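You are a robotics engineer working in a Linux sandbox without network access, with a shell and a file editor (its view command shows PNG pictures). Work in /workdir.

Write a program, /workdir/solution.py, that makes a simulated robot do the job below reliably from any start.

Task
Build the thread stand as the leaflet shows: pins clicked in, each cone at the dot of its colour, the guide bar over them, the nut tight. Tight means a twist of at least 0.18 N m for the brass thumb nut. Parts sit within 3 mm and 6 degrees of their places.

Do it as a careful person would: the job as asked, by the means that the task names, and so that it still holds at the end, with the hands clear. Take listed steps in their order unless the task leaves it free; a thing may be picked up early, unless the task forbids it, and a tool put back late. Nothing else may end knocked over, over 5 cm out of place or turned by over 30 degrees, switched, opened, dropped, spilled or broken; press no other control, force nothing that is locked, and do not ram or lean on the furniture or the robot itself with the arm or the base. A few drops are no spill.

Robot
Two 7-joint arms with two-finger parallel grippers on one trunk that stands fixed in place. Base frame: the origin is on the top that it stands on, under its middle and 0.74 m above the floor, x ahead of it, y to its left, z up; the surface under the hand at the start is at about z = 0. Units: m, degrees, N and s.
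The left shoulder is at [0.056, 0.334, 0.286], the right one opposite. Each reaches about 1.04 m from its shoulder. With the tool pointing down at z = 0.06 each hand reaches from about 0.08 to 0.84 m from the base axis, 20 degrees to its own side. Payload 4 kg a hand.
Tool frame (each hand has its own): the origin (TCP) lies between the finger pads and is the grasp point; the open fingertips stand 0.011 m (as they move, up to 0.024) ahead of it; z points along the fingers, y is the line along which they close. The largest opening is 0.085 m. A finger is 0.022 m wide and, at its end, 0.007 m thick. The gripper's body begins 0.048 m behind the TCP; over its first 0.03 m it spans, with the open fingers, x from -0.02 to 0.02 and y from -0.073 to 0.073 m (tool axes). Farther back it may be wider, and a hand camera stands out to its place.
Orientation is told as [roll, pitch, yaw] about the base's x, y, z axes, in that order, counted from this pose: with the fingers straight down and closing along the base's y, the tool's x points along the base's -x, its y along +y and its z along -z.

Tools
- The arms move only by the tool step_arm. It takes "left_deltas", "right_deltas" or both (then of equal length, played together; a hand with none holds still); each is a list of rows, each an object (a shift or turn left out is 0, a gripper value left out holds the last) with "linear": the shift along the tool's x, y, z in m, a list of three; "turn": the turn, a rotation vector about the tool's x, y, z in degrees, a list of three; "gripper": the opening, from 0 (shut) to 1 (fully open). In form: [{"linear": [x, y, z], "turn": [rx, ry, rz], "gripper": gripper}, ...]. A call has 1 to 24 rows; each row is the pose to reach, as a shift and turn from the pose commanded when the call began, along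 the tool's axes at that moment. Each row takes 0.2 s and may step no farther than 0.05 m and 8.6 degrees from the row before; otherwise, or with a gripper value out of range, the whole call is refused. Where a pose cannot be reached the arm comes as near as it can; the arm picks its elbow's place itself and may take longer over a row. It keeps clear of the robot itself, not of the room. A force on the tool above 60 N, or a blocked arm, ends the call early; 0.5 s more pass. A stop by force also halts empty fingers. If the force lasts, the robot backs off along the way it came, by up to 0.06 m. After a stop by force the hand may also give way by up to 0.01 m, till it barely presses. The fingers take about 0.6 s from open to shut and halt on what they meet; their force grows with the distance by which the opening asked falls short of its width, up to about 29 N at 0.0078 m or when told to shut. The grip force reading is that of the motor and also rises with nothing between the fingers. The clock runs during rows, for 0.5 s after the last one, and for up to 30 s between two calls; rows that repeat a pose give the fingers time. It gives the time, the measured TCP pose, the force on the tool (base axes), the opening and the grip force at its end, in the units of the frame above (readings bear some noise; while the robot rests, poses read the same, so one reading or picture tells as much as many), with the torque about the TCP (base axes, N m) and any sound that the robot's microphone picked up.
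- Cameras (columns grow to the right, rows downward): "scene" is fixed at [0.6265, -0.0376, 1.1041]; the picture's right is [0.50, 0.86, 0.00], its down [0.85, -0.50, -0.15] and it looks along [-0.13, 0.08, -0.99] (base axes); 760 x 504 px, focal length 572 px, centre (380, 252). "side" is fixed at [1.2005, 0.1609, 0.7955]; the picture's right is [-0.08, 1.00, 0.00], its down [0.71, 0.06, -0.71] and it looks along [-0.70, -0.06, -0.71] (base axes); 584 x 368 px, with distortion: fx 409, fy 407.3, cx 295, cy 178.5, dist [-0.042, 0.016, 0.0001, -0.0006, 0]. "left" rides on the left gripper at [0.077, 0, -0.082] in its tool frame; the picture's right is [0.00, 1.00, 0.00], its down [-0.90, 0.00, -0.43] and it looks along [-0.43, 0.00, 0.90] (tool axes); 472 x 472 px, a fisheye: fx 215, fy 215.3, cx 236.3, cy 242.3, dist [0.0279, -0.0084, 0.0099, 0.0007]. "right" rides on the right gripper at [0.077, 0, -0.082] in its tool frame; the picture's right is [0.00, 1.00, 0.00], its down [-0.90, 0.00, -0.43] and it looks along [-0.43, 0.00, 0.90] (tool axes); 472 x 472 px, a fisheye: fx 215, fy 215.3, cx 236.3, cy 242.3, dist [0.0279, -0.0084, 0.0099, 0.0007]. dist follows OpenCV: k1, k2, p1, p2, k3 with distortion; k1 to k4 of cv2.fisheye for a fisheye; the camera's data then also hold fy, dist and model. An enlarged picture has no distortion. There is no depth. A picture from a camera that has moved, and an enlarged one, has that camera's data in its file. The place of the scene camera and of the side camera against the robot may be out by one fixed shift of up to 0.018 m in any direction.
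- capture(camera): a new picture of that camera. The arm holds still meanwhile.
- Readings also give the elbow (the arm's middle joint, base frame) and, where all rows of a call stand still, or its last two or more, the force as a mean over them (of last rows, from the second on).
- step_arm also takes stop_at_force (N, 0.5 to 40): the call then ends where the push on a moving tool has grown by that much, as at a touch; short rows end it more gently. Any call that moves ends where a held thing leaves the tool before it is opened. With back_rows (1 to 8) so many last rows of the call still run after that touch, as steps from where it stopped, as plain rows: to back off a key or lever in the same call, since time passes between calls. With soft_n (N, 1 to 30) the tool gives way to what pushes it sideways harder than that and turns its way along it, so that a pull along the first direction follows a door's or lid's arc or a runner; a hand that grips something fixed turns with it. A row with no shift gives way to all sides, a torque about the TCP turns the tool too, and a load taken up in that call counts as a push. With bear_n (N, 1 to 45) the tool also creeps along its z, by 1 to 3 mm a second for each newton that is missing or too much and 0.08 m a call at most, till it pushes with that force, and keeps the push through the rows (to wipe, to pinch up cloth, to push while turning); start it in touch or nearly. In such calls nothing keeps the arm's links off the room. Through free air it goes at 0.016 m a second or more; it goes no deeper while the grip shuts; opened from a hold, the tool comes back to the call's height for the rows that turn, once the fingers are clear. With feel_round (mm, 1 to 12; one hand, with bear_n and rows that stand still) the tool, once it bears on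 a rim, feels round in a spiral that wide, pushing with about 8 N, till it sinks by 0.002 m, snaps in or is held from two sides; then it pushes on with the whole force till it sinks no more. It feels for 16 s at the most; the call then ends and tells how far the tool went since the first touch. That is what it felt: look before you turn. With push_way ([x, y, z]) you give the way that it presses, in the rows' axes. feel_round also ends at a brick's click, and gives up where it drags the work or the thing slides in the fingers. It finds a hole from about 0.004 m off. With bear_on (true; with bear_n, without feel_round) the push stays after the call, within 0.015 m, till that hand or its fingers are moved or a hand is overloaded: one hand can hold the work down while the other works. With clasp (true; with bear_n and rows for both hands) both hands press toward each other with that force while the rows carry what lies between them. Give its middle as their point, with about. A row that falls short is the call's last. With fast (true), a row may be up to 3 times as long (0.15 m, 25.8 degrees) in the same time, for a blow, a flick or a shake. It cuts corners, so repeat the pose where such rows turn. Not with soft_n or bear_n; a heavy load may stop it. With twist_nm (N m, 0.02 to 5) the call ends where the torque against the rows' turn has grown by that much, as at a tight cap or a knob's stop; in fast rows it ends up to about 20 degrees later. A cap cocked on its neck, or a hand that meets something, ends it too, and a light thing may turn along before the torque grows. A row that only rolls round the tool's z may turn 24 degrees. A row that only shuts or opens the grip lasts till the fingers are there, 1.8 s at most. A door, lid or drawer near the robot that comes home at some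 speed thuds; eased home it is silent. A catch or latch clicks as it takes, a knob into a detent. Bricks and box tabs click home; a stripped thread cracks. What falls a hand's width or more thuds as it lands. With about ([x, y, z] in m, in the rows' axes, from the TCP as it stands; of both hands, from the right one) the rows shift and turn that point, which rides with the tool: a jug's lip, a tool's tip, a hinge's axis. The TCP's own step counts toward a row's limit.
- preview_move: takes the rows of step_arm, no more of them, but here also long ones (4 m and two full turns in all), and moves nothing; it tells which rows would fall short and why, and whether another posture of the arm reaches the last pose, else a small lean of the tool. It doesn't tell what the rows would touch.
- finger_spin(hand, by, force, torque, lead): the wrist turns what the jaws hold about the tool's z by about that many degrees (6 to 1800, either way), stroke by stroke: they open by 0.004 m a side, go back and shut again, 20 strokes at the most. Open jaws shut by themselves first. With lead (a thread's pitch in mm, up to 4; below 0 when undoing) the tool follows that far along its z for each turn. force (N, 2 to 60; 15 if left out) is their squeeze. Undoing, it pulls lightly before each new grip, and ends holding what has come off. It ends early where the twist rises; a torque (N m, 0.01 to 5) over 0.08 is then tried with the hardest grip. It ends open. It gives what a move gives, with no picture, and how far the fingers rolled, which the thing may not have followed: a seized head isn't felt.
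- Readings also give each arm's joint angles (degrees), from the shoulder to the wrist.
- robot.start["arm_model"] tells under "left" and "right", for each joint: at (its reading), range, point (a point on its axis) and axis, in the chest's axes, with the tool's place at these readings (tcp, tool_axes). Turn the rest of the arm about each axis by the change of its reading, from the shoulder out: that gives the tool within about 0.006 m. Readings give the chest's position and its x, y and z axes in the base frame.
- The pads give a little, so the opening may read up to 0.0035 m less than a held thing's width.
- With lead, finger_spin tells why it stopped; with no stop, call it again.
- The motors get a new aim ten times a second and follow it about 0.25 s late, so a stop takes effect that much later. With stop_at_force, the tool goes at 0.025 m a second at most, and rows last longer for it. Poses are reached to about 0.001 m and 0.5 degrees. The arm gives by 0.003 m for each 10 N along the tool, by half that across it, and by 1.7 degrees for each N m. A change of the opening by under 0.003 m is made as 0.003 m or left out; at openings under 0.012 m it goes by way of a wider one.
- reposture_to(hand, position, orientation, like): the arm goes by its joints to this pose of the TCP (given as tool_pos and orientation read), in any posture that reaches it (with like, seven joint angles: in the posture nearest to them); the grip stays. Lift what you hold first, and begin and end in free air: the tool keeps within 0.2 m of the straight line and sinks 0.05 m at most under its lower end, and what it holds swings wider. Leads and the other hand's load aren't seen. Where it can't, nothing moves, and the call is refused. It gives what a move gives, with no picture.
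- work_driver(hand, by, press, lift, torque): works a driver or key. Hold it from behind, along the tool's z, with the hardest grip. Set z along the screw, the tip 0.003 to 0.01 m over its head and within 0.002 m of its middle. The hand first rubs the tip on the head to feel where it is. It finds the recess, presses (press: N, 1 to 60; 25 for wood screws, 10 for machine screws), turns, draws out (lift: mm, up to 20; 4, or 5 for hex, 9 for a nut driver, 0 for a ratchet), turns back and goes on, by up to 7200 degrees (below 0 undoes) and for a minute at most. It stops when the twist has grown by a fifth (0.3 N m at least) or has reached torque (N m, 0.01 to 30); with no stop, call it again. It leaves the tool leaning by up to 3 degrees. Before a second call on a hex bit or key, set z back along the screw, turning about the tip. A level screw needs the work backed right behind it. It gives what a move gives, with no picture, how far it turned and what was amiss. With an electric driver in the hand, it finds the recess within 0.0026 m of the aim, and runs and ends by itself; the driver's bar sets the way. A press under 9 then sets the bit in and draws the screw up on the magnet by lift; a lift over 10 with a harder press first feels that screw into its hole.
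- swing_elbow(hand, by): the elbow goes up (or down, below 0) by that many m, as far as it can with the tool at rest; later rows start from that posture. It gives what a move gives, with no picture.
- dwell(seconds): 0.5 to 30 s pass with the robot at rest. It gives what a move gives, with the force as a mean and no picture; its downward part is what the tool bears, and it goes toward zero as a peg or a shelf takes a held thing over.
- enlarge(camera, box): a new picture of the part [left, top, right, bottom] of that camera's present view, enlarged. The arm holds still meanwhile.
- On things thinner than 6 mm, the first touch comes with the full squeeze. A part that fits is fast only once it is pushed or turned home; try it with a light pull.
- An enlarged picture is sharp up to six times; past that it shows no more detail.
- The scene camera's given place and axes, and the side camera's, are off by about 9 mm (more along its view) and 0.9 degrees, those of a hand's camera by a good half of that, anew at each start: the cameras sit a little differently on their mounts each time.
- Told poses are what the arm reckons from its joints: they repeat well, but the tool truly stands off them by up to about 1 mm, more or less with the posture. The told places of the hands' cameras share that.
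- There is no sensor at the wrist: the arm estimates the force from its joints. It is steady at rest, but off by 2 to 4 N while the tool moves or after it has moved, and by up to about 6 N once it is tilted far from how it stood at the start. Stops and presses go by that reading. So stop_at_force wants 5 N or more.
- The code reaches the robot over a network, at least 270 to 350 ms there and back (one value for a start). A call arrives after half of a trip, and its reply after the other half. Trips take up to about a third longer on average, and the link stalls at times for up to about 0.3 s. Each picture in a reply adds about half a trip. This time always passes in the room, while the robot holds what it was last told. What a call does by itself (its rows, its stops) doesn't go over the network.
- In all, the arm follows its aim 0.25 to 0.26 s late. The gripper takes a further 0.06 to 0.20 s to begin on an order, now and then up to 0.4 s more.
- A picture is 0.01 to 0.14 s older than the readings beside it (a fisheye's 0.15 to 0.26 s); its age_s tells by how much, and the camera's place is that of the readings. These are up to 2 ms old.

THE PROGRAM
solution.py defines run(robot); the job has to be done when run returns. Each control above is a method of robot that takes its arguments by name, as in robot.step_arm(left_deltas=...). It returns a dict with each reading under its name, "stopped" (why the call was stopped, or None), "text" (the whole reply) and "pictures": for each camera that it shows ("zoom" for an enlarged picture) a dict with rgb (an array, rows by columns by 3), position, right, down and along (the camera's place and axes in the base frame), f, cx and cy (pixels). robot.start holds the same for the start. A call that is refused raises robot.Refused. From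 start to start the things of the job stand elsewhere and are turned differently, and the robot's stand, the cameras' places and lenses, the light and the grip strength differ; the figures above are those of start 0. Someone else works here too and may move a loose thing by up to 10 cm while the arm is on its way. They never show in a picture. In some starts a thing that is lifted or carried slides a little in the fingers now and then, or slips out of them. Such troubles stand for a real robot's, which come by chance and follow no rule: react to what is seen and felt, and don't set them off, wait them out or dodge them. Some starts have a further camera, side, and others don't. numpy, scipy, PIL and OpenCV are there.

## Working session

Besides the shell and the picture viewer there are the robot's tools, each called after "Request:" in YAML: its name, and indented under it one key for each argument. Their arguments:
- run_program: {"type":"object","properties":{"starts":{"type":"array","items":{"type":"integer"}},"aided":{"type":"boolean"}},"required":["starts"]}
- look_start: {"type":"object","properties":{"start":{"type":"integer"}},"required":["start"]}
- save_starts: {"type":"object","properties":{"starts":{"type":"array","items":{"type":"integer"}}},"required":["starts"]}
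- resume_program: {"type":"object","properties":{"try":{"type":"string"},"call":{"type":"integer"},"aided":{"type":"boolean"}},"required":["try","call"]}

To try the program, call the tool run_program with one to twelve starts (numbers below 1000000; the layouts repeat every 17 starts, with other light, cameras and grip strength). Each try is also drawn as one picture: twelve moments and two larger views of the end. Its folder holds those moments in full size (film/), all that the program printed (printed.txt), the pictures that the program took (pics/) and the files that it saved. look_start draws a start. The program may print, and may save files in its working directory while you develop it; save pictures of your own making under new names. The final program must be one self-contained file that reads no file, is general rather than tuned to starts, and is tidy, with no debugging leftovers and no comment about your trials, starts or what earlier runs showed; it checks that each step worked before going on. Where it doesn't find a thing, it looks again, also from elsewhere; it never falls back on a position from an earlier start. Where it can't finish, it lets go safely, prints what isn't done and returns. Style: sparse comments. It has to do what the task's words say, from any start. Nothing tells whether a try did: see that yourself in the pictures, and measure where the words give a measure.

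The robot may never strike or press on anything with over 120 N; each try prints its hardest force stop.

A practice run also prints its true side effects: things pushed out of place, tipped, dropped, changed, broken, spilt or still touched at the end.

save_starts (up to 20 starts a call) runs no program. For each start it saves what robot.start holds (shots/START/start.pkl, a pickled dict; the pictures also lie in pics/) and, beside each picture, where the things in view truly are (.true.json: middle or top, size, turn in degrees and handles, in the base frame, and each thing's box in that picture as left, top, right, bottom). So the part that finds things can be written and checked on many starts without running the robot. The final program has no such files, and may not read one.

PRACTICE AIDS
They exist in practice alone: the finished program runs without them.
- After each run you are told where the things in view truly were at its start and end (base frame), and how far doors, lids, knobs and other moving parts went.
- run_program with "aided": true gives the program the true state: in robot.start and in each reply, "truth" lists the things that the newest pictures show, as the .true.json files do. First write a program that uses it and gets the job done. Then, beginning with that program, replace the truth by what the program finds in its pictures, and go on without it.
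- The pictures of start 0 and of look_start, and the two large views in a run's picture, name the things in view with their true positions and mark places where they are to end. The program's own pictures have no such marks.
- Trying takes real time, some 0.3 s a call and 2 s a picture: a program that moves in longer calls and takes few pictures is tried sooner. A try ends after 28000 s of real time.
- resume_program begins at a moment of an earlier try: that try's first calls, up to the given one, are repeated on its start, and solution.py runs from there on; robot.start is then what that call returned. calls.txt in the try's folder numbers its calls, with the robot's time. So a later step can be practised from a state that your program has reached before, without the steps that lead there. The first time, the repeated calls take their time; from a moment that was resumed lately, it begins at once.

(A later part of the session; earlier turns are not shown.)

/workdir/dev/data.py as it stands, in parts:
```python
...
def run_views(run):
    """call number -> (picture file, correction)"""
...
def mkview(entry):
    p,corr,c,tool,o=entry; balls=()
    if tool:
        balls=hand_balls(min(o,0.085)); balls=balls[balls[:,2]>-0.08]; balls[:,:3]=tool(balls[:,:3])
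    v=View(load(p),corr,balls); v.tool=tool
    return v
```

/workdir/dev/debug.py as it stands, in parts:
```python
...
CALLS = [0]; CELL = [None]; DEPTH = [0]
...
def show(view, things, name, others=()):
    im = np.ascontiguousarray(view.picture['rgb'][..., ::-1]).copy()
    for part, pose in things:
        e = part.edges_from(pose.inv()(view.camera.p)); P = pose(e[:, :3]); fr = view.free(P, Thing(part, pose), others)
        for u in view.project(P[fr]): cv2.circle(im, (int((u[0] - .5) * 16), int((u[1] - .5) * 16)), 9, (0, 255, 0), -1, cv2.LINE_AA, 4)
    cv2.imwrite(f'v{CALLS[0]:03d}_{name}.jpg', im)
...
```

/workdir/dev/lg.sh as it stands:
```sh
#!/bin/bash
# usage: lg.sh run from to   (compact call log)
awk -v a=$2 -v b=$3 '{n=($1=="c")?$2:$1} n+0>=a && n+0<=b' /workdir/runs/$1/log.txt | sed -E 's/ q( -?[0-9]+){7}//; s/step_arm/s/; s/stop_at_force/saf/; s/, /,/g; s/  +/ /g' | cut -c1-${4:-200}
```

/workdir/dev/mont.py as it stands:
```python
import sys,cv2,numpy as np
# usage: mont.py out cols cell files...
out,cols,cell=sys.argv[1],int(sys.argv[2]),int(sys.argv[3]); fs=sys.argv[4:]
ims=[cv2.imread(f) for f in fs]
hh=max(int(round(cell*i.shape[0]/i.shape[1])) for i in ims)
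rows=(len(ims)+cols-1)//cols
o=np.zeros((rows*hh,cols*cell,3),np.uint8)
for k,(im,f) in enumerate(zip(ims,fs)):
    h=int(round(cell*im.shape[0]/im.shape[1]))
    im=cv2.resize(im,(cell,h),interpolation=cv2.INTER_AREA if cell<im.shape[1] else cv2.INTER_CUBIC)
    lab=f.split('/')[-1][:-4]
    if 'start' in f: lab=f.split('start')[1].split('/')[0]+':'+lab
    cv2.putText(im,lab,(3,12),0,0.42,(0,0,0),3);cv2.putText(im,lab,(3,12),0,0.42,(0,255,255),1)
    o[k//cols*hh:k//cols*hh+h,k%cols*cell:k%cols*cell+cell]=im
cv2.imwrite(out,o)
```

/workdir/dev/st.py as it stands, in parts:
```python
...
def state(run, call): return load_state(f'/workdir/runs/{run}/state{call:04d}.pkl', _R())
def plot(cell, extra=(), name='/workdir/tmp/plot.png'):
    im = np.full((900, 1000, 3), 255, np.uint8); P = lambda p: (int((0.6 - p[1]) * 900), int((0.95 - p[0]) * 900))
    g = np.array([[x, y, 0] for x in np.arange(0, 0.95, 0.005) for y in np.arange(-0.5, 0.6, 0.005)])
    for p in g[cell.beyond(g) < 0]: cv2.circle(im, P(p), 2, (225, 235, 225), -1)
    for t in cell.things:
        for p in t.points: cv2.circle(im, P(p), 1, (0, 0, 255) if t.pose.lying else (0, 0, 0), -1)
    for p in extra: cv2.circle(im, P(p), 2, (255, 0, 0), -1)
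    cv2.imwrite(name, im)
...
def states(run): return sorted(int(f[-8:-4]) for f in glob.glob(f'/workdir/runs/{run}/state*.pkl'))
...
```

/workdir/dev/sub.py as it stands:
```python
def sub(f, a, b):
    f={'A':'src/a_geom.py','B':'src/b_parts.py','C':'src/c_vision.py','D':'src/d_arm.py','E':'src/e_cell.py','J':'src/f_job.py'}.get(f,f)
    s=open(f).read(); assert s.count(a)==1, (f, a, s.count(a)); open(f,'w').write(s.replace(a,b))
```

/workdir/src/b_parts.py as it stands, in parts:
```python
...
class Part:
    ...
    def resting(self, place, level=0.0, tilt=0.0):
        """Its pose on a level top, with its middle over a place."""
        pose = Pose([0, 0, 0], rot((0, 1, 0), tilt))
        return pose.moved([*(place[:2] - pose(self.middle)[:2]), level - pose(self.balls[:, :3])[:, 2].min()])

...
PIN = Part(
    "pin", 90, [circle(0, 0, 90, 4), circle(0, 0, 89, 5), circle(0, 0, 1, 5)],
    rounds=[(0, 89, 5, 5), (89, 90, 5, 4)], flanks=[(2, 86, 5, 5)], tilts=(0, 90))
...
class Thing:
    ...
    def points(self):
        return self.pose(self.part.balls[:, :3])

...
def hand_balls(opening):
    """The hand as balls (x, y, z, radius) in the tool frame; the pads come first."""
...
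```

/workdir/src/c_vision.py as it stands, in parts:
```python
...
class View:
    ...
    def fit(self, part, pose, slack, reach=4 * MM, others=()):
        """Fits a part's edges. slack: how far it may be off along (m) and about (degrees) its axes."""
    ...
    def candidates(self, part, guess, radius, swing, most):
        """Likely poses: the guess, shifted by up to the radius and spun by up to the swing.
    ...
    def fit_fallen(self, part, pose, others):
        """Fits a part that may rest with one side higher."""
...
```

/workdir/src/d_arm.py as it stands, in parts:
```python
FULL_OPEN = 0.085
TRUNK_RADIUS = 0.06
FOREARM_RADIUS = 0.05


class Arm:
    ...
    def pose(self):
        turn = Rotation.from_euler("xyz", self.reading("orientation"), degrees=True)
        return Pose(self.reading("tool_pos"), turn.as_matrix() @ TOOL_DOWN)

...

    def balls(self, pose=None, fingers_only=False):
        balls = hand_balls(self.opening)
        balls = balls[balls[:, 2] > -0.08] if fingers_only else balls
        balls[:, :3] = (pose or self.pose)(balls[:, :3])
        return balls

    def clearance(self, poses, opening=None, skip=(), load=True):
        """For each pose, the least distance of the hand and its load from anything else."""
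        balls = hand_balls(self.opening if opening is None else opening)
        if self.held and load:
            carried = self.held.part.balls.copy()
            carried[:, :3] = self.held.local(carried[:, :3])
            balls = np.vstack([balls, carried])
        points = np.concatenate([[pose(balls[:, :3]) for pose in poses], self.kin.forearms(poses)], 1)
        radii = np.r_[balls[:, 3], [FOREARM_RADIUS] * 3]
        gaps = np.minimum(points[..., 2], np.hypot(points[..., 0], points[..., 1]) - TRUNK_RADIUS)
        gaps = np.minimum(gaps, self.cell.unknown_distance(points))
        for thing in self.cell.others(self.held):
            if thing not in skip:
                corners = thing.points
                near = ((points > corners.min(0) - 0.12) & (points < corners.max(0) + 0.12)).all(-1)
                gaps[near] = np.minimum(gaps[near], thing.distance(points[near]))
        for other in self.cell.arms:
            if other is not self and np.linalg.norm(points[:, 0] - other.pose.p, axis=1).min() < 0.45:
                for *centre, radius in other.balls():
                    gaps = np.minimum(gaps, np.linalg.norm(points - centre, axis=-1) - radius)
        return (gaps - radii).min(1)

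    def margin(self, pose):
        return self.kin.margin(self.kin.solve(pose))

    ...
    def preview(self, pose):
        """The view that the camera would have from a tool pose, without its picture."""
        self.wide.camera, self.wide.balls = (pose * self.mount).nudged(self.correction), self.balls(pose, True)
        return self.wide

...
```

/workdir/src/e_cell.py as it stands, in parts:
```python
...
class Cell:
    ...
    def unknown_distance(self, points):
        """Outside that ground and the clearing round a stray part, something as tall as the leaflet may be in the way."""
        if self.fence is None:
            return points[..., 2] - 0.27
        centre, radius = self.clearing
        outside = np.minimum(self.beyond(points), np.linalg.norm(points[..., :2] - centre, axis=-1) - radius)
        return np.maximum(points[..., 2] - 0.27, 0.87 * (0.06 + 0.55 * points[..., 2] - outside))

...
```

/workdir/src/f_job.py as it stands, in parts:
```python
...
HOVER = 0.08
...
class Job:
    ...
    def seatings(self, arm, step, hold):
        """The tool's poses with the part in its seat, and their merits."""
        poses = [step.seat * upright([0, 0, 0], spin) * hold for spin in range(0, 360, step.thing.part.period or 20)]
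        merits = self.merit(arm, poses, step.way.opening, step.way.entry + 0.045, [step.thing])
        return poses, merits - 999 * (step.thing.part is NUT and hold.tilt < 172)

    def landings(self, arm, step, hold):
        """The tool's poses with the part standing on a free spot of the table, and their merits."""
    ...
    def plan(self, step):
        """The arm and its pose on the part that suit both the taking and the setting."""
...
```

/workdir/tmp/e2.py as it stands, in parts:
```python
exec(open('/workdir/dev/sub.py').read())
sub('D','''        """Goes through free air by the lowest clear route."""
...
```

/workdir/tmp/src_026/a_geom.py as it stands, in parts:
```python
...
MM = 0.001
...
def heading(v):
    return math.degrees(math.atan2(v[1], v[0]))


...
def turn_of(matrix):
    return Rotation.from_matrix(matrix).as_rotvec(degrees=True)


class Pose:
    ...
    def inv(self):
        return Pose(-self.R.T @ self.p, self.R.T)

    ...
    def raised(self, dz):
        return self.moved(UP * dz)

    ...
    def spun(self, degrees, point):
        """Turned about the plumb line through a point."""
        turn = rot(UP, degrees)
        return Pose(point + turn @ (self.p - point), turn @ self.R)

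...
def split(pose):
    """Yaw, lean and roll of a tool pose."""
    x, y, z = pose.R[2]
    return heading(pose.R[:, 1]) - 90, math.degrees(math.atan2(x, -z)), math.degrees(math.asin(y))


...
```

```bash
cd /workdir && cat > tmp/t1.py <<'EOF'
exec(open('/workdir/dev/st.py').read())
os.chdir('/workdir/tmp/wd')
for run in sys.argv[1:]:
    job=state(run,states(run)[-1]); step=job.steps[0]; thing=step.thing; cell=job.cell
    print(run,thing,thing.pose.p/MM, thing.middle/MM, thing.pose.tilt, heading(thing.pose.R[:,2]))
    t=time.process_time()
    try: arm,hold=job.plan(step); print(arm.hand,split(thing.pose*hold),split(hold),hold.p/MM,job.seatings(arm,step,hold)[1].max(),cell.clearing)
    except Trouble as e: print(e)
    print(time.process_time()-t)
    for arm in cell.arms:
        out=[]
        for cost,holds in step.way.holds(thing.pose.lying):
            for h in holds:
                p=thing.pose*h
                out.append((round(float(arm.clearance([p],step.way.opening,[thing],load=False)[0]/MM),1),round(arm.margin(p)),round(arm.margin(p.raised(HOVER))),*np.round(split(p)).tolist(),round(job.landings(arm,step,h)[1].max())))
        print(arm.hand,*out,sep='\n   ')
    plot(cell,name=f'/workdir/tmp/plot_{run}.png')
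EOF
python3 tmp/t1.py 028_start8 028_start6 028_start1; python3 dev/mont.py tmp/m.png 3 600 tmp/plot_028_start8.png tmp/plot_028_start6.png tmp/plot_028_start1.png
```

```text
028_start8 red cone [558.44 243.81  30.01] [529.   200.76  23.98] 96.6 -124.36047113657679
the red cone is out of reach
0.16789304100000002
left
   (-20.7, 38, 42, 56.0, -52.0, 0.0, 178)
   (-17.8, 20, 29, -124.0, 52.0, 0.0, 178)
   (-20.5, 42, 43, 56.0, -42.0, 0.0, 176)
   (-20.5, 28, 38, -124.0, 42.0, 0.0, 175)
   (-22.3, 39, 43, 56.0, -32.0, 0.0, 171)
   (-22.3, 39, 43, -124.0, 32.0, 0.0, 167)
   (-22.0, 32, 42, 56.0, -22.0, 0.0, 163)
   (-22.0, 32, 42, -124.0, 22.0, 0.0, -975)
   (-29.5, 30, 40, 56.0, -12.0, 0.0, 141)
   (-29.5, 30, 40, -124.0, 12.0, 0.0, -975)
right
   (-20.7, -64, -59, 56.0, -52.0, 0.0, 174)
   (-17.8, -64, -59, -124.0, 52.0, 0.0, 173)
   (-20.5, -53, -19, 56.0, -42.0, 0.0, 163)
   (-20.5, -53, -19, -124.0, 42.0, 0.0, 163)
   (-22.3, 3, 12, 56.0, -32.0, 0.0, 155)
   (-22.3, 3, 12, -124.0, 32.0, 0.0, 142)
   (-22.0, 9, 8, 56.0, -22.0, 0.0, 147)
   (-22.0, 22, 31, -124.0, 22.0, 0.0, -975)
   (-29.5, 4, 4, 56.0, -12.0, 0.0, -975)
   (-29.5, 42, 43, -124.0, 12.0, 0.0, -975)
028_start6 red cone [673.73 343.47  30.01] [647.91 388.79  23.98] 96.6 119.67161060661884
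the red cone is out of reach
0.15986717500000047
left
   (-16.4, 36, 39, -60.0, -52.0, 0.0, 179)
   (-16.4, 33, 39, -240.0, 52.0, 0.0, 179)
   (-3.8, 43, 48, -60.0, -42.0, 0.0, 179)
   (-3.8, 43, 48, -240.0, 42.0, 0.0, 179)
   (-6.9, 41, 48, -60.0, -32.0, 0.0, 178)
   (-6.9, 41, 48, -240.0, 32.0, 0.0, 169)
   (-9.6, 38, 47, -60.0, -22.0, 0.0, 167)
   (-9.6, 38, 47, -240.0, 22.0, 0.0, -975)
   (-12.0, 40, 50, -60.0, -12.0, 0.0, 149)
   (-12.0, 40, 50, -240.0, 12.0, 0.0, -975)
right
   (-16.4, -99, -99, -60.0, -52.0, 0.0, 178)
   (-16.4, -99, -99, -240.0, 52.0, 0.0, 176)
   (-3.8, -99, -99, -60.0, -42.0, 0.0, 169)
   (-3.8, -99, -99, -240.0, 42.0, 0.0, 165)
   (-6.9, -99, -99, -60.0, -32.0, 0.0, 157)
   (-6.9, -99, -99, -240.0, 32.0, 0.0, 153)
   (-9.6, -99, -99, -60.0, -22.0, 0.0, -975)
   (-9.6, -99, -99, -240.0, 22.0, 0.0, -975)
   (-12.0, -99, -99, -60.0, -12.0, 0.0, -975)
   (-12.0, -99, -99, -240.0, 12.0, 0.0, -975)
028_start1 red cone [771.95 335.43  30.01] [818.94 312.8   23.98] 96.6 -25.710626791478745
the red cone is out of reach
0.15044260299999834
left
   (-51.4, -99, -99, -206.0, -52.0, 0.0, 179)
   (-51.4, -99, -99, -26.0, 52.0, 0.0, 179)
   (0.6, -99, -99, -206.0, -42.0, 0.0, 179)
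   (3.9, -99, -99, -26.0, 42.0, 0.0, 179)
   (10.7, -99, -99, -206.0, -32.0, 0.0, 178)
   (10.7, -99, -99, -26.0, 32.0, 0.0, 174)
   (10.8, -99, -99, -206.0, -22.0, 0.0, 169)
   (10.8, -99, -99, -26.0, 22.0, 0.0, -975)
   (10.7, -99, -99, -206.0, -12.0, 0.0, 146)
   (10.7, -99, -99, -26.0, 12.0, 0.0, -975)
right
   (-51.4, -99, -99, -206.0, -52.0, 0.0, 179)
   (-51.4, -99, -99, -26.0, 52.0, 0.0, 179)
   (0.6, -99, -99, -206.0, -42.0, 0.0, 179)
   (3.9, -99, -99, -26.0, 42.0, 0.0, 175)
   (10.7, -99, -99, -206.0, -32.0, 0.0, 174)
   (10.7, -99, -99, -26.0, 32.0, 0.0, 161)
   (10.8, -99, -99, -206.0, -22.0, 0.0, -975)
   (10.8, -99, -99, -26.0, 22.0, 0.0, -975)
   (10.7, -99, -99, -206.0, -12.0, 0.0, -975)
   (10.7, -99, -99, -26.0, 12.0, 0.0, -975)
```

View /workdir/tmp/m.png

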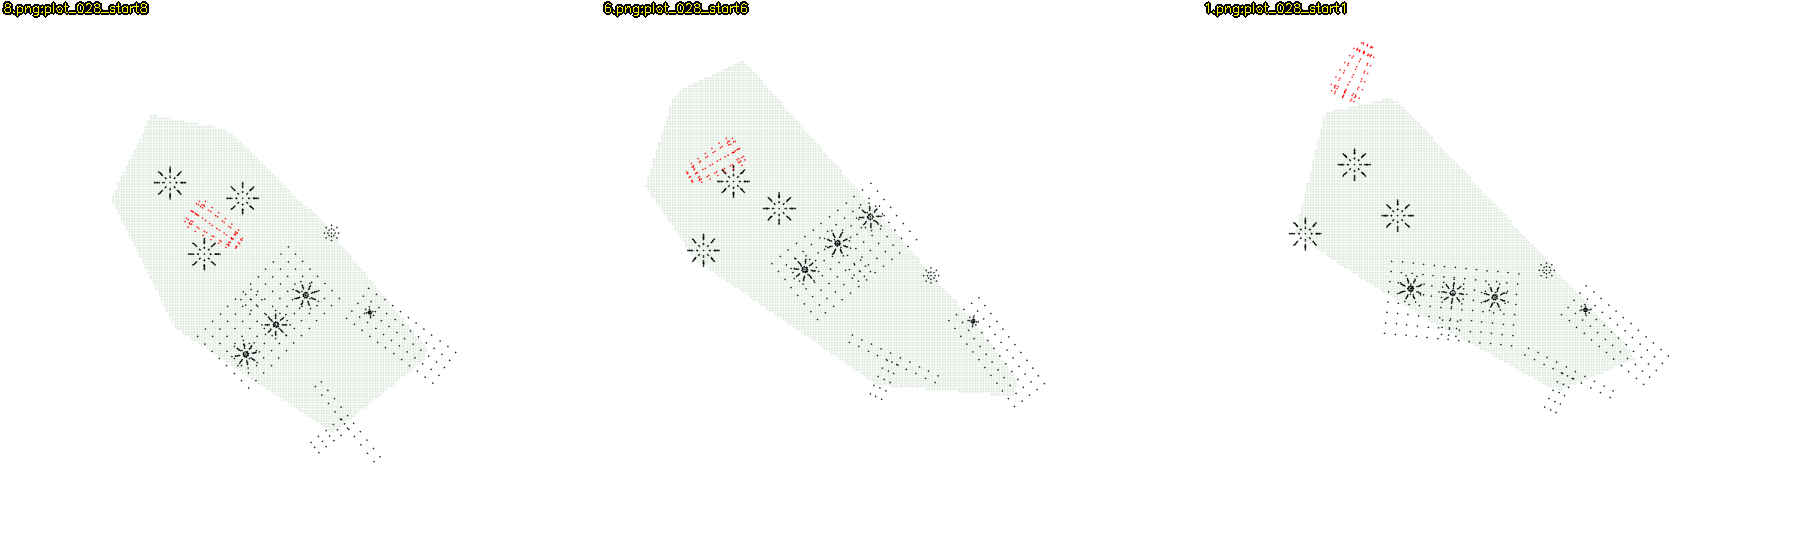

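```bash
cd /workdir && dev/lg.sh 028_start20 38 66 210; echo; dev/lg.sh 028_start12 36 75 190
```

```text
 c 38 s l 3 [0.2486,-0.1916,0.364] [0.0,0.4,61.4] F [0.1,-0.7,-1.0] Tz 0.12 o 0.0217 0 ['heard: thud']
38 101s FORCED DROP pin [ 248.51 -191.71 340.91]
38 101s !! TROUBLE in bring the pin slipped out of the fingers
38 101s -> recover pin
 c 39 s l 2 [0.2486,-0.1916,0.3643] [0.0,0.3,61.4] F [0.1,-0.6,-0.5] Tz 0.11 o 0.0316 0 
 c 40 s l 4 [0.2483,-0.1914,0.4246] [0.1,0.3,61.4] F [0.7,-0.2,-0.1] Tz -0.09 o 0.0316 0 
40 104s -> seek pin 
 c 41 s l 24 [0.2666,-0.0901,0.3727] [0.1,0.1,-128.9] F [-0.7,0.4,0.6] Tz -0.02 o 0.0849 0 
 c 42 s l 6 [0.2702,-0.0729,0.3637] [0.1,0.0,-100.2] F [0.5,0.1,0.6] Tz 0.19 o 0.0849 0 
43 112s finds best_of pin [0. 0. 0.] [0. 0. 0.] sup 0.0 seen 0.0
43 112s finds best_of pin [-1.25 1.92 -3.05] [-0.02 0.01 0. ] sup 0.4 seen 1.0
43 112s spot pin [ 272.92 -141.53 26. ] tilt 0 dz -0.2 sup 0.85 seen 1.0 
43 112s spot pin [ 293.39 -103.24 26. ] tilt 0 dz -0.2 sup 0.7 seen 1.0 
43 112s spot pin lying nothing
 c 44 s l 24 [0.2569,-0.1651,0.3823] [-0.3,18.8,89.1] F [0.5,0.3,1.0] Tz -0.04 o 0.0849 0 
 c 45 s l 6 [0.2557,-0.1801,0.385] [0.0,22.1,59.6] F [0.6,0.0,0.1] Tz -0.04 o 0.0849 0 
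46 122s finds best_of pin [0. 0. 0.] [0. 0. 0.] sup 0.0 seen 0.0
46 122s finds best_of pin [-0.99 -1.8 -3. ] [ 0.01 -0.01 -0. ] sup 0.25 seen 1.0
46 122s spot pin [ 268.81 -154.13 26. ] tilt 0 dz -0.2 sup 0.8 seen 1.0 
46 122s spot pin [ 290.2 -115.14 26. ] tilt 0 dz -0.2 sup 0.8 seen 1.0 
46 122s spot pin [ 211.34 -263.86 5.63] tilt 66 dz 0.0 sup 0.74 seen 1.0 
46 122s at pin [ 211.34 -263.86 5.63] 64 tilt 66
46 122s plan left [-116. 11. 0.] hold [ 0. -55. 0.] [-22.83 0. 70.01] [ 247.99 -190.26 5.63]
 c 47 s l 24 [0.2007,-0.1305,0.2113] [0.0,0.0,-155.3] F [0.3,0.5,0.6] Tz -0.05 o 0.0319 0 
 c 48 s l 10 [0.2237,-0.2392,0.1343] [0.1,11.1,-116.5] F [0.5,1.2,0.5] Tz -0.07 o 0.0319 0 
49 135s refind pin [-2.56 -3.92 35.14] tilt 114 dz 0.0 sup 0.65 seen 1.0 
49 135s plan left [ 64. -29. 0.] hold [-180. 85. 0.] [-21.81 0. 56.17] [ 245.42 -194.17 40.77]
 c 50 s l 24 [0.2055,-0.1994,0.1478] [0.2,-11.9,85.3] F [0.0,0.4,0.4] Tz -0.01 o 0.0319 0 
 c 51 s l 7 [0.2104,-0.2186,0.1369] [0.2,-20.3,63.1] F [-0.6,0.4,0.3] Tz -0.05 o 0.0319 0 ['left hand out of reach,approached as far as the arm can: row 4 (row 4: the arm would meet the other arm; short by 0.00
51 144s !! TROUBLE in fetch the left arm did not get there
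51 144s -> recover pin
 c 52 s l 2 [0.2105,-0.2188,0.1361] [0.1,-20.3,63.2] F [-0.3,-0.1,0.8] Tz -0.01 o 0.0319 0 
 c 53 s l 4 [0.2106,-0.2188,0.1374] [0.1,-20.3,63.2] F [-0.2,0.4,0.4] Tz -0.04 o 0.0319 0 ['left hand out of reach,approached as far as the arm can: row 1 (row 1: the arm would meet the other arm; short by 0.01
 c 54 s l 4 [0.2106,-0.2188,0.1373] [0.1,-20.3,63.2] F [-0.3,0.3,0.4] Tz -0.04 o 0.0319 0 ['left hand out of reach,approached as far as the arm can: row 1 (row 1: the arm would meet the other arm; short by 0.02
 c 55 s l 4 [0.2106,-0.2188,0.1373] [0.1,-20.3,63.2] F [-0.2,0.3,0.4] Tz -0.04 o 0.0319 0 ['left hand out of reach,approached as far as the arm can: row 1 (row 1: the arm would meet the other arm; short by 0.02
55 148s !! TROUBLE in withdraw the left arm did not get there
55 148s -> recover pin
 c 56 s l 2 [0.2106,-0.2188,0.1373] [0.1,-20.3,63.2] F [-0.2,0.3,0.4] Tz -0.04 o 0.0319 0 
 c 57 s l 4 [0.2106,-0.2188,0.1373] [0.1,-20.3,63.2] F [-0.2,0.3,0.4] Tz -0.03 o 0.0319 0 ['left hand out of reach,approached as far as the arm can: row 1 (row 1: the arm would meet the other arm; short by 0.02
 c 58 s l 4 [0.2106,-0.2188,0.1373] [0.1,-20.3,63.2] F [-0.2,0.2,0.4] Tz -0.04 o 0.0319 0 ['left hand out of reach,approached as far as the arm can: row 1 (row 1: the arm would meet the other arm; short by 0.02
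 c 59 s l 4 [0.2106,-0.2188,0.1373] [0.1,-20.3,63.2] F [-0.3,0.2,0.4] Tz -0.04 o 0.0319 0 ['left hand out of reach,approached as far as the arm can: row 1 (row 1: the arm would meet the other arm; short by 0.02
59 152s !! TROUBLE in withdraw the left arm did not get there
59 152s -> recover pin
 c 60 s l 2 [0.2106,-0.2188,0.1373] [0.1,-20.3,63.2] F [-0.4,0.2,0.4] Tz -0.04 o 0.0319 0 
 c 61 s l 4 [0.2106,-0.2188,0.1373] [0.1,-20.3,63.2] F [-0.4,0.3,0.5] Tz -0.05 o 0.0319 0 ['left hand out of reach,approached as far as the arm can: row 1 (row 1: the arm would meet the other arm; short by 0.02
 c 62 s l 4 [0.2106,-0.2188,0.1373] [0.1,-20.3,63.2] F [-0.3,0.4,0.5] Tz -0.04 o 0.0319 0 ['left hand out of reach,approached as far as the arm can: row 1 (row 1: the arm would meet the other arm; short by 0.02
 c 63 s l 4 [0.2106,-0.2188,0.1373] [0.1,-20.3,63.2] F [-0.3,0.3,0.3] Tz -0.04 o 0.0319 0 ['left hand out of reach,approached as far as the arm can: row 1 (row 1: the arm would meet the other arm; short by 0.02
63 157s !! TROUBLE in withdraw the left arm did not get there
63 157s -> recover pin
 c 64 s l 2 [0.2106,-0.2188,0.1373] [0.1,-20.3,63.2] F [-0.3,0.4,0.5] Tz -0.04 o 0.0319 0 
 c 65 s l 4 [0.2106,-0.2188,0.1373] [0.1,-20.3,63.2] F [-0.3,0.3,0.3] Tz -0.04 o 0.0319 0 ['left hand out of reach,approached as far as the arm can: row 1 (row 1: the arm would meet the other arm; short by 0.02
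 c 66 s l 4 [0.2106,-0.2188,0.1373] [0.1,-20.3,63.2] F [-0.3,0.4,0.5] Tz -0.04 o 0.0319 0 ['left hand out of reach,approached as far as the arm can: row 1 (row 1: the arm would meet the other arm; short by 0.02

 c 36 s l 3 [0.2179,-0.1797,0.1041] [0.1,-0.2,34.0] F [-1.6,2.3,-0.6] Tz -0.04 o 0.01 40 
 c 37 s l 3 [0.2174,-0.1798,0.1611] [0.0,-0.2,34.1] F [1.0,1.5,-1.8] Tz -0.04 o 0.01 40 
 c 38 s l 3 [0.2242,-0.1669,0.224] [0.3,0.1,39.5] F [-2.3,0.5,-1.8] Tz 0.08 o 0.0224 0 
38 101s FORCED DROP pin [ 224. -166.9 200.8]
38 101s !! TROUBLE in bring the pin slipped out of the fingers
38 101s -> recover pin
 c 39 s l 2 [0.2244,-0.167,0.2235] [0.4,0.0,39.4] F [-2.2,0.4,-1.7] Tz 0.08 o 0.0324 0 
 c 40 s l 4 [0.2244,-0.1675,0.3035] [0.4,0.0,39.4] F [-0.5,1.2,-0.5] Tz -0.03 o 0.0324 0 
40 104s -> seek pin 
 c 41 s l 13 [0.2199,-0.155,0.3843] [-0.3,22.1,108.3] F [0.2,1.8,-0.2] Tz 0.11 o 0.0852 0 
42 108s finds best_of pin [0. 0. 0.] [0. 0. 0.] sup 0.0 seen 0.0
42 108s finds best_of pin [ 1.97 -1.09 -3. ] [-0. 0.01 0. ] sup 0.25 seen 1.0
42 108s spot pin [ 291.03 -131.25 26. ] tilt 0 dz -0.3 sup 1.0 seen 1.0 
42 108s spot pin [ 253.9 -155.96 26. ] tilt 0 dz -0.2 sup 0.95 seen 1.0 
42 108s spot pin [ 258.27 -237.52 31. ] tilt 90 dz 0.0 sup 0.86 seen 1.0 
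42 108s at pin [ 258.27 -237.52 31. ] 124 tilt 90
42 108s plan left [-56. 25. 0.] hold [ 0. -65. 0.] [-23.3 0. 65.36] [ 208.55 -162.5 31. ]
 c 43 s l 24 [0.2441,-0.216,0.137] [0.3,25.2,-54.3] F [-3.0,-0.5,0.0] Tz -0.12 o 0.0324 0 
 c 44 s l 2 [0.2446,-0.2168,0.1334] [0.2,25.2,-56.4] F [-2.2,1.4,2.1] Tz -0.06 o 0.0324 0 
45 118s refind pin [-0.73 -3.75 0. ] tilt 90 dz 0.0 sup 0.81 seen 1.0 
 c 46 s l 1 [0.2472,-0.2188,0.1197] [0.2,25.1,-53.5] F [-2.4,1.2,-1.3] Tz 0.01 o 0.0324 0 
 c 47 s l 14 {'saf': 10} [0.2468,-0.2188,0.0543] [0.2,25.1,-53.6] F [-1.5,0.8,-0.8] Tz 0.13 o 0.0324 0 
 c 48 s l 2 [0.2471,-0.2197,0.0548] [-0.2,25.0,-53.5] F [-2.7,-1.0,0.5] Tz -0.04 o 0.01 40 
 c 49 s l 4 [0.2469,-0.2192,0.0849] [-0.2,25.0,-53.5] F [-1.8,0.5,-1.3] Tz 0.04 o 0.01 40 
50 126s gauge fit pin [-0.12 -0.44 0.07] [-0.18 -0.13 -0.06] sup 0.25 seen 0.56
50 126s gauge best_of pin [ 7.05 -8.59 -18.69] [-16.7 -12.46 -0.16] sup 0.49 seen 0.58
50 126s gauge best_of pin [ 8.76 -11.9 -26.02] [-21.61 -16.16 -0.28] sup 0.51 seen 0.75
50 126s !! TROUBLE in gauge the pin can't be made out in the hand
50 126s -> recover pin
 c 51 s l 5 [0.2466,-0.2188,0.1641] [-0.1,25.1,-53.5] F [-3.0,0.5,-1.5] Tz -0.03 o 0.01 41 
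 c 52 s l 24 [0.3966,0.0538,0.3536] [-0.1,-33.9,52.0] F [-1.4,-0.2,-0.4] Tz 0.03 o 0.01 41 
 c 53 s l 10 [0.3597,0.0828,0.1256] [-0.3,-64.7,52.0] F [-5.0,-1.2,-2.0] Tz -0.33 o 0.01 41 
54 139s gauge fit pin [-0.41 0.16 0.18] [ 0.35 -0.19 0. ] sup 0.33 seen 0.59
54 139s gauge best_of pin [-13.3 -15.55 0.89] [-11.78 9.45 -0.04] sup 0.63 seen 0.56
54 139s gauge best_of pin [12.51 15.27 8.7 ] [ 20.64 -17.62 -0.21] sup 0.53 seen 0.7
54 139s SLID 20.642
55 139s fit_base fit base [0.73 0.79 0.06] [ 0. -0. 0.33] sup 0.83 seen 0.85
55 139s !! TROUBLE in bring the seat of the pin is out of reach
55 139s -> recover pin
 c 56 s l 5 [0.3595,0.0825,0.2058] [-0.3,-64.7,52.1] F [-3.8,0.8,-3.9] Tz -0.45 o 0.01 41 
56 143s -> put_down pin
56 143s !! TROUBLE in put_down there is no room to put the pin down
56 143s -> recover pin
 c 57 s l 5 [0.3598,0.082,0.2859] [-0.2,-64.7,52.0] F [-5.6,-2.2,0.0] Tz -0.4 o 0.01 41 
57 145s !! TROUBLE in bring the seat of the pin is out of reach
57 145s -> recover pin
 c 58 s l 5 [0.3595,0.0815,0.3669] [-0.3,-64.6,52.1] F [-4.4,-3.3,-3.4] Tz -0.14 o 0.01 41 
58 147s -> put_down pin
58 147s !! TROUBLE in put_down there is no room to put the pin down
58 147s -> recover pin
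 c 59 s l 5 [0.3594,0.0806,0.4469] [-0.2,-64.7,52.0] F [-1.7,-1.5,-0.9] Tz 0.01 o 0.01 41 
59 148s !! TROUBLE in bring the seat of the pin is out of reach
59 148s -> recover pin
59 148s -> put_down pin
59 148s !! TROUBLE in put_down there is no room to put the pin down
59 148s !! TROUBLE in mount the pin could not be fitted
59 148s -> leave
59 148s -> put_down pin
59 148s !! TROUBLE in put_down there is no room to put the pin down
 c 60 s l 24 {'saf': 8} [0.3598,0.0813,0.3511] [-0.2,-64.7,52.0] F [-3.6,-0.4,-0.4] Tz -0.26 o 0.01 41 
 c 61 s l 24 {'saf': 8} [0.3599,0.0809,0.2564] [-0.2,-64.7,52.0] F [-2.2,-2.0,-1.0] Tz -0.13 o 0.01 41 
 c 62 s l 24 {'saf': 8} [0.3591,0.081,0.1612] [-0.2,-64.8,52.0] F [-5.0,-2.2,-0.2] Tz -0.22 o 0.01 41 
 c 63 s l 22 {'saf': 8} [0.3598,0.0806,0.0886] [-0.3,-64.7,52.0] F [-2.6,-3.3,0.6] Tz 0.14 o 0.01 41 ['stopped in row 21 (left hand): FORCE']
 c 64 s l 2 [0.3598,0.0805,0.0885] [-0.3,-64.7,52.0] F [-2.4,-2.9,0.3] Tz 0.12 o 0.0316 0 
 c 65 s l 4 [0.359,0.0806,0.1678] [-0.2,-64.6,52.0] F [-2.9,-2.2,-0.7] Tz -0.16 o 0.0316 0 
 c 66 s l 2 [0.3593,0.0805,0.1684] [-0.3,-64.7,52.1] F [-2.6,-2.9,-0.9] Tz -0.12 o 0.0496 0 
 c 67 s l 12 [0.3589,0.0797,0.4203] [0.1,0.0,52.1] F [-0.4,-1.3,-1.6] Tz 0.03 o 0.0496 0 
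 c 68 reposture l 0 [0.2892,0.6579,0.4395] [0.1,-0.2,-125.1] F [0.0,-0.2,-0.1] Tz 0.02 o 0.0496 0 
```

```bash
cd /workdir && ls runs/028_start12 | grep -E '^v0(4[5-9]|5)'; python3 dev/mont.py tmp/m.png 3 472 runs/028_start12/v045_refind_pinL.jpg runs/028_start12/v050_gauge_fit_pin.jpg runs/028_start12/v050_gauge_bes_pin.jpg runs/028_start12/v054_gauge_fit_pin.jpg runs/028_start12/v054_gauge_bes_pin.jpg "runs/028_start20/v049_refind_pinL.jpg"
```

```text
v045_refind_pinL.jpg
v050_gauge_bes_pin.jpg
v050_gauge_fit_pin.jpg
v054_gauge_bes_pin.jpg
v054_gauge_fit_pin.jpg
v055_fit_base_fit_base.jpg
```

View /workdir/tmp/m.png

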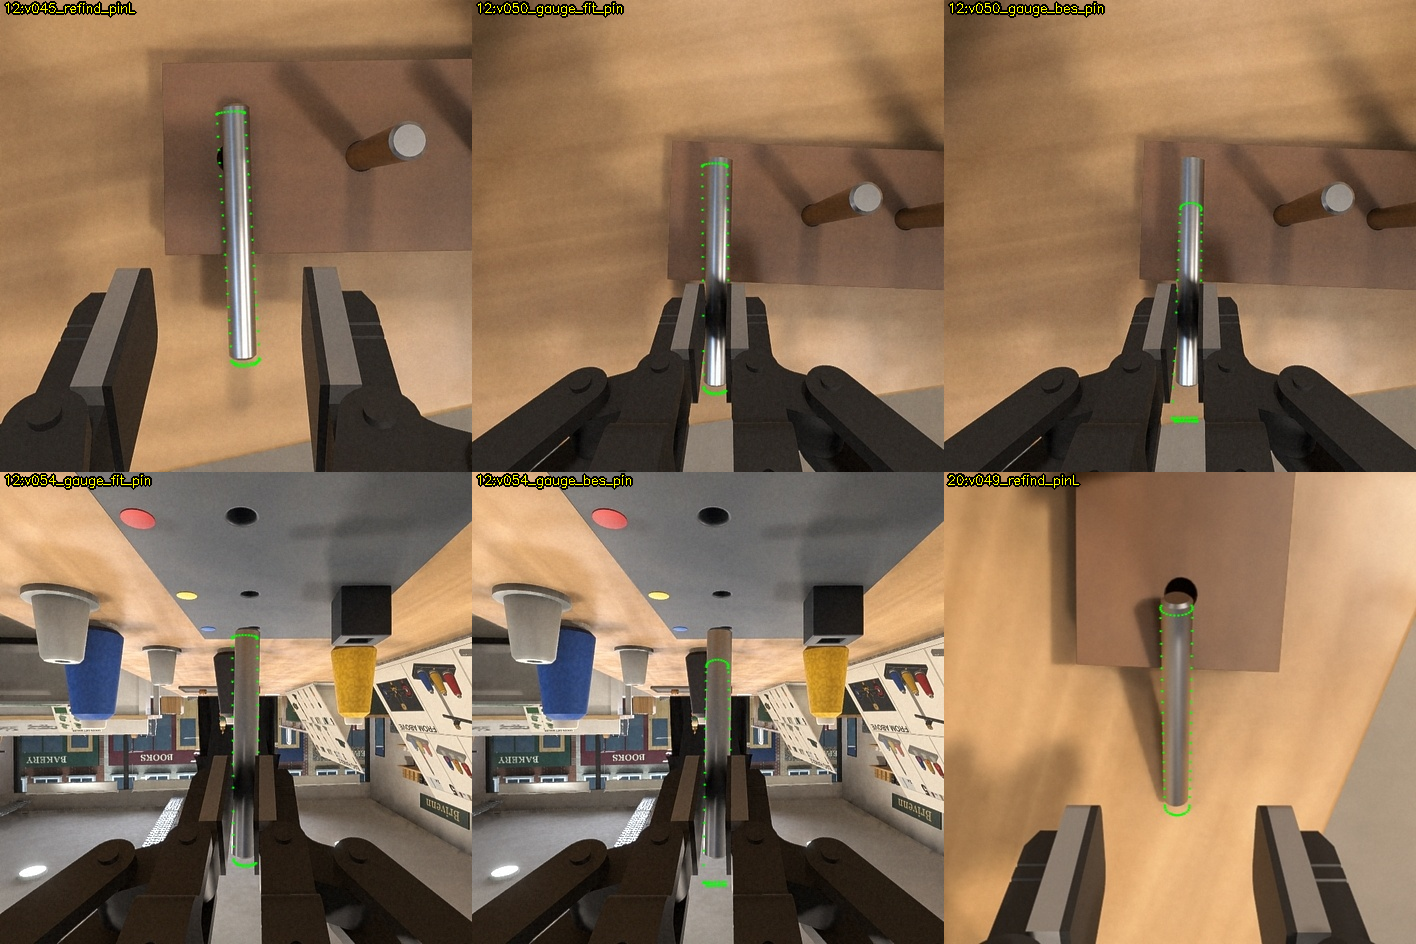

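```bash
cd /workdir && cat > tmp/e3.py <<'EOF'
exec(open('/workdir/dev/sub.py').read())
sub('D','''        gaps = np.minimum(points[..., 2], np.hypot(points[..., 0], points[..., 1]) - TRUNK_RADIUS)
        gaps = np.minimum(gaps, self.cell.unknown_distance(points))
''','''        gaps = np.minimum(points[..., 2], self.cell.unknown_distance(points))
        for centre, radius in (([0, 0], TRUNK_RADIUS), (self.kin.shoulder[:2] * [1, -1], SHOULDER_RADIUS)):
            gaps = np.minimum(gaps, np.linalg.norm(points[..., :2] - centre, axis=-1) - radius)
''')
sub('D','''        for other in self.cell.arms:
            if other is not self and np.linalg.norm(points[:, 0] - other.pose.p, axis=1).min() < 0.45:
                for *centre, radius in other.balls():
                    gaps = np.minimum(gaps, np.linalg.norm(points - centre, axis=-1) - radius)
''','')
sub('D','''TRUNK_RADIUS = 0.06
''','''TRUNK_RADIUS = 0.06
SHOULDER_RADIUS = 0.08
''')
sub('D','''    def balls(self, pose=None, fingers_only=False):
        balls = hand_balls(self.opening)
        balls = balls[balls[:, 2] > -0.08] if fingers_only else balls
        balls[:, :3] = (pose or self.pose)(balls[:, :3])
        return balls
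''','''    def fingers(self, pose):
        balls = hand_balls(self.opening)
        balls = balls[balls[:, 2] > -0.08]
        return np.c_[pose(balls[:, :3]), balls[:, 3]]
''')
sub('D','self.balls(pose, True)','self.fingers(pose)')
sub('D','''the least distance of the hand and its load from anything else."""''','''the least distance of the hand and its load from anything else; the other arm is parked."""''')
EOF
python3 tmp/e3.py; grep -n '\.balls(' src/*.py; cat > tmp/t6.py <<'EOF'
exec(open('/workdir/dev/st.py').read())
os.chdir('/workdir/tmp/wd')
run='028_start12'; log,V=run_views(run); print(states(run))
job=state(run,50); cell=job.cell; step=job.steps[0]; thing=step.thing
for c in (50,54):
    v=mkview(V[c]); CALLS[0]=c; p=v.tool*thing.local
    for dz in np.arange(-8,3,1.):
        for dx in (-2,0,2):
            f=v.fit(PIN,p*Pose([dx*MM,0,dz*MM]),[MM,MM,MM,1.5,1.5,0],1.5*MM)
            print(c,dz,dx,(p.inv()*f.pose).p/MM,turn_of(p.R.T@f.pose.R),round(f.support,2),round(f.seen,2),end=' | ')
        print()
v=mkview(V[45]); job=state(run,38); cell=job.cell
g=Pose(np.array([208.55,-162.5,31])*MM); g=PIN.resting(np.array([0.2334,-0.2,0]),0.026,90).spun(-56,np.array([0.2334,-0.2,0]))
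for f in v.candidates(PIN,g,0.03,18,4): 
    print(f.pose.p/MM,f.support)
    h=v.fit_fallen(PIN,f.pose,[]); print(h.pose.p/MM,h.pose.tilt,h.support); show(v,[(PIN,h.pose)],'test')
EOF
python3 tmp/t6.py | cut -c1-230
```

```text
[26, 38, 50, 55, 56, 57, 58, 59]
50 -8.0 -2 [-2.04 -0.19 -7.98] [-0.15 -0.07  0.  ] 0.27 0.58 | 50 -8.0 0 [ 0.01 -0.32 -7.68] [-0.13  0.03  0.  ] 0.34 0.58 | 50 -8.0 2 [ 1.9  -0.39 -8.2 ] [-0.13  0.02 -0.  ] 0.4 0.57 | 
50 -7.0 -2 [-1.98 -0.17 -7.03] [-0.1   0.07 -0.  ] 0.24 0.58 | 50 -7.0 0 [-0.22 -0.26 -7.5 ] [-0.1  -0.18  0.  ] 0.3 0.6 | 50 -7.0 2 [ 1.96 -0.35 -6.97] [-0.05 -0.04 -0.  ] 0.21 0.58 | 
50 -6.0 -2 [-1.97 -0.28 -6.09] [-0.12  0.16  0.  ] 0.2 0.58 | 50 -6.0 0 [-0.01 -0.25 -5.98] [ 0.02  0.01 -0.  ] 0.18 0.57 | 50 -6.0 2 [ 1.95 -0.32 -5.98] [ 0.15 -0.02 -0.  ] 0.22 0.57 | 
50 -5.0 -2 [-2.2  -0.03 -4.66] [ 0.35 -0.73 -0.  ] 0.32 0.57 | 50 -5.0 0 [ 0.   -0.24 -4.95] [ 0.05  0.06 -0.  ] 0.21 0.58 | 50 -5.0 2 [ 2.02 -0.38 -4.85] [ 0.06  0.09 -0.  ] 0.25 0.58 | 
50 -4.0 -2 [-2.01 -0.16 -3.73] [-0.11 -0.18 -0.  ] 0.4 0.57 | 50 -4.0 0 [-0.14 -0.2  -3.67] [-0.   -0.46 -0.  ] 0.27 0.58 | 50 -4.0 2 [ 2.04 -0.35 -3.79] [0.09 0.08 0.  ] 0.25 0.58 | 
50 -3.0 -2 [-2.08 -0.16 -3.63] [-0.11  0.   -0.  ] 0.39 0.58 | 50 -3.0 0 [ 0.24 -0.25 -2.44] [ 0.09  0.41 -0.  ] 0.44 0.58 | 50 -3.0 2 [ 1.91 -0.25 -2.63] [ 0.19 -0.28 -0.  ] 0.43 0.59 | 
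50 -2.0 -2 [-1.41 -0.25 -2.1 ] [-0.04  1.55  0.  ] 0.47 0.56 | 50 -2.0 0 [ 0.21 -0.22 -2.28] [0.13 0.68 0.  ] 0.47 0.57 | 50 -2.0 2 [ 1.72 -0.27 -2.32] [ 0.18 -0.46  0.  ] 0.48 0.58 | 
50 -1.0 -2 [-2.15 -0.24 -1.38] [ 0.89 -0.16  0.  ] 0.38 0.55 | 50 -1.0 0 [ 0.04 -0.25 -2.04] [-0.1   0.59  0.  ] 0.46 0.56 | 50 -1.0 2 [ 2.2  -0.28 -1.38] [ 0.36  0.7  -0.  ] 0.35 0.57 | 
50 0.0 -2 [-1.93 -0.17 -0.01] [-0.05  0.12 -0.  ] 0.23 0.57 | 50 0.0 0 [-0.01 -0.21  0.36] [ 0.07 -0.2  -0.  ] 0.32 0.56 | 50 0.0 2 [ 2.31 -0.51 -0.71] [-0.06  1.17  0.  ] 0.44 0.56 | 
50 1.0 -2 [-1.92 -0.23  0.81] [-0.28  0.33 -0.  ] 0.28 0.57 | 50 1.0 0 [ 0.06 -0.24  0.92] [ 0.04  0.14 -0.  ] 0.26 0.58 | 50 1.0 2 [ 1.85 -0.34  1.3 ] [ 0.05 -0.36 -0.  ] 0.22 0.55 | 
50 2.0 -2 [-2.11 -0.28  2.13] [ 0.41 -0.28 -0.  ] 0.25 0.57 | 50 2.0 0 [ 0.03 -0.3   2.07] [-0.08  0.04  0.  ] 0.2 0.58 | 50 2.0 2 [ 2.06 -0.44  1.97] [ 0.06  0.3  -0.  ] 0.26 0.58 | 
54 -8.0 -2 [-2.08  0.86 -8.2 ] [ 0.3  -0.21 -0.  ] 0.31 0.58 | 54 -8.0 0 [ 0.13  0.43 -8.  ] [ 0.08  0.22 -0.  ] 0.27 0.58 | 54 -8.0 2 [ 1.87  0.55 -8.29] [ 0.08 -0.25 -0.  ] 0.23 0.58 | 
54 -7.0 -2 [-2.14  0.45 -7.19] [-0.06 -0.19 -0.  ] 0.29 0.59 | 54 -7.0 0 [-0.05  0.63 -6.76] [ 0.21 -0.29 -0.  ] 0.27 0.59 | 54 -7.0 2 [ 2.08  0.34 -6.54] [-0.27  0.02  0.  ] 0.31 0.58 | 
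54 -6.0 -2 [-2.    0.89 -6.14] [ 0.34 -0.06  0.  ] 0.34 0.6 | 54 -6.0 0 [ 0.09  0.32 -5.86] [-0.04  0.15 -0.  ] 0.3 0.59 | 54 -6.0 2 [ 1.99  0.57 -6.02] [ 0.29 -0.13  0.  ] 0.3 0.59 | 
54 -5.0 -2 [-2.11  0.62 -4.23] [ 0.13 -0.61 -0.  ] 0.4 0.57 | 54 -5.0 0 [ 0.01  0.45 -4.81] [ 0.13 -0.08  0.  ] 0.34 0.58 | 54 -5.0 2 [ 2.13  1.23 -4.45] [ 0.89 -0.05  0.  ] 0.5 0.6 | 
54 -4.0 -2 [-1.8   0.69 -3.55] [ 0.29  0.21 -0.  ] 0.4 0.57 | 54 -4.0 0 [-0.25  1.04 -3.48] [ 0.58 -0.75 -0.  ] 0.57 0.57 | 54 -4.0 2 [ 1.98  1.12 -4.1 ] [ 0.8  -0.08 -0.  ] 0.5 0.6 | 
54 -3.0 -2 [-1.96  0.94 -3.18] [ 0.49  0.12 -0.  ] 0.52 0.57 | 54 -3.0 0 [ 0.01  0.88 -2.94] [ 0.5  -0.08  0.  ] 0.47 0.57 | 54 -3.0 2 [ 1.76  1.33 -2.53] [ 0.95 -0.68  0.  ] 0.73 0.57 | 
54 -2.0 -2 [-2.19  0.79 -2.25] [ 0.25 -0.43 -0.  ] 0.44 0.58 | 54 -2.0 0 [ 0.15  1.38 -2.19] [1.02 0.33 0.  ] 0.75 0.57 | 54 -2.0 2 [ 1.73  1.31 -2.42] [ 0.93 -0.49  0.  ] 0.68 0.57 | 
54 -1.0 -2 [-2.04  0.81 -1.55] [0.29 0.03 0.  ] 0.49 0.58 | 54 -1.0 0 [-0.3   0.83 -1.91] [ 0.41 -0.41 -0.  ] 0.45 0.57 | 54 -1.0 2 [ 2.11  1.2  -1.26] [0.98 0.29 0.  ] 0.52 0.58 | 
54 0.0 -2 [-2.1   0.51  0.03] [ 0.07 -0.34 -0.  ] 0.41 0.59 | 54 0.0 0 [-0.13  0.46  0.09] [ 0.07 -0.42 -0.  ] 0.32 0.58 | 54 0.0 2 [ 2.    0.48 -0.11] [ 0.3  -0.04 -0.  ] 0.35 0.57 | 
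54 1.0 -2 [-1.91  0.41  0.93] [ 0.03  0.25 -0.  ] 0.38 0.58 | 54 1.0 0 [0.   1.01 1.22] [ 0.66 -0.27 -0.  ] 0.54 0.58 | 54 1.0 2 [1.88 0.94 1.37] [ 0.66 -0.53  0.  ] 0.49 0.59 | 
54 2.0 -2 [-1.91  0.93  1.9 ] [0.51 0.15 0.  ] 0.36 0.58 | 54 2.0 0 [0.16 1.27 2.33] [1.09 0.13 0.  ] 0.59 0.58 | 54 2.0 2 [2.01 1.22 2.1 ] [ 0.95 -0.13  0.  ] 0.52 0.58 | 
[ 209.44 -163.89   31.  ] 0.8231847
[ 208.37 -163.79   35.04] 93.52843175019349 0.7105263157894737
```

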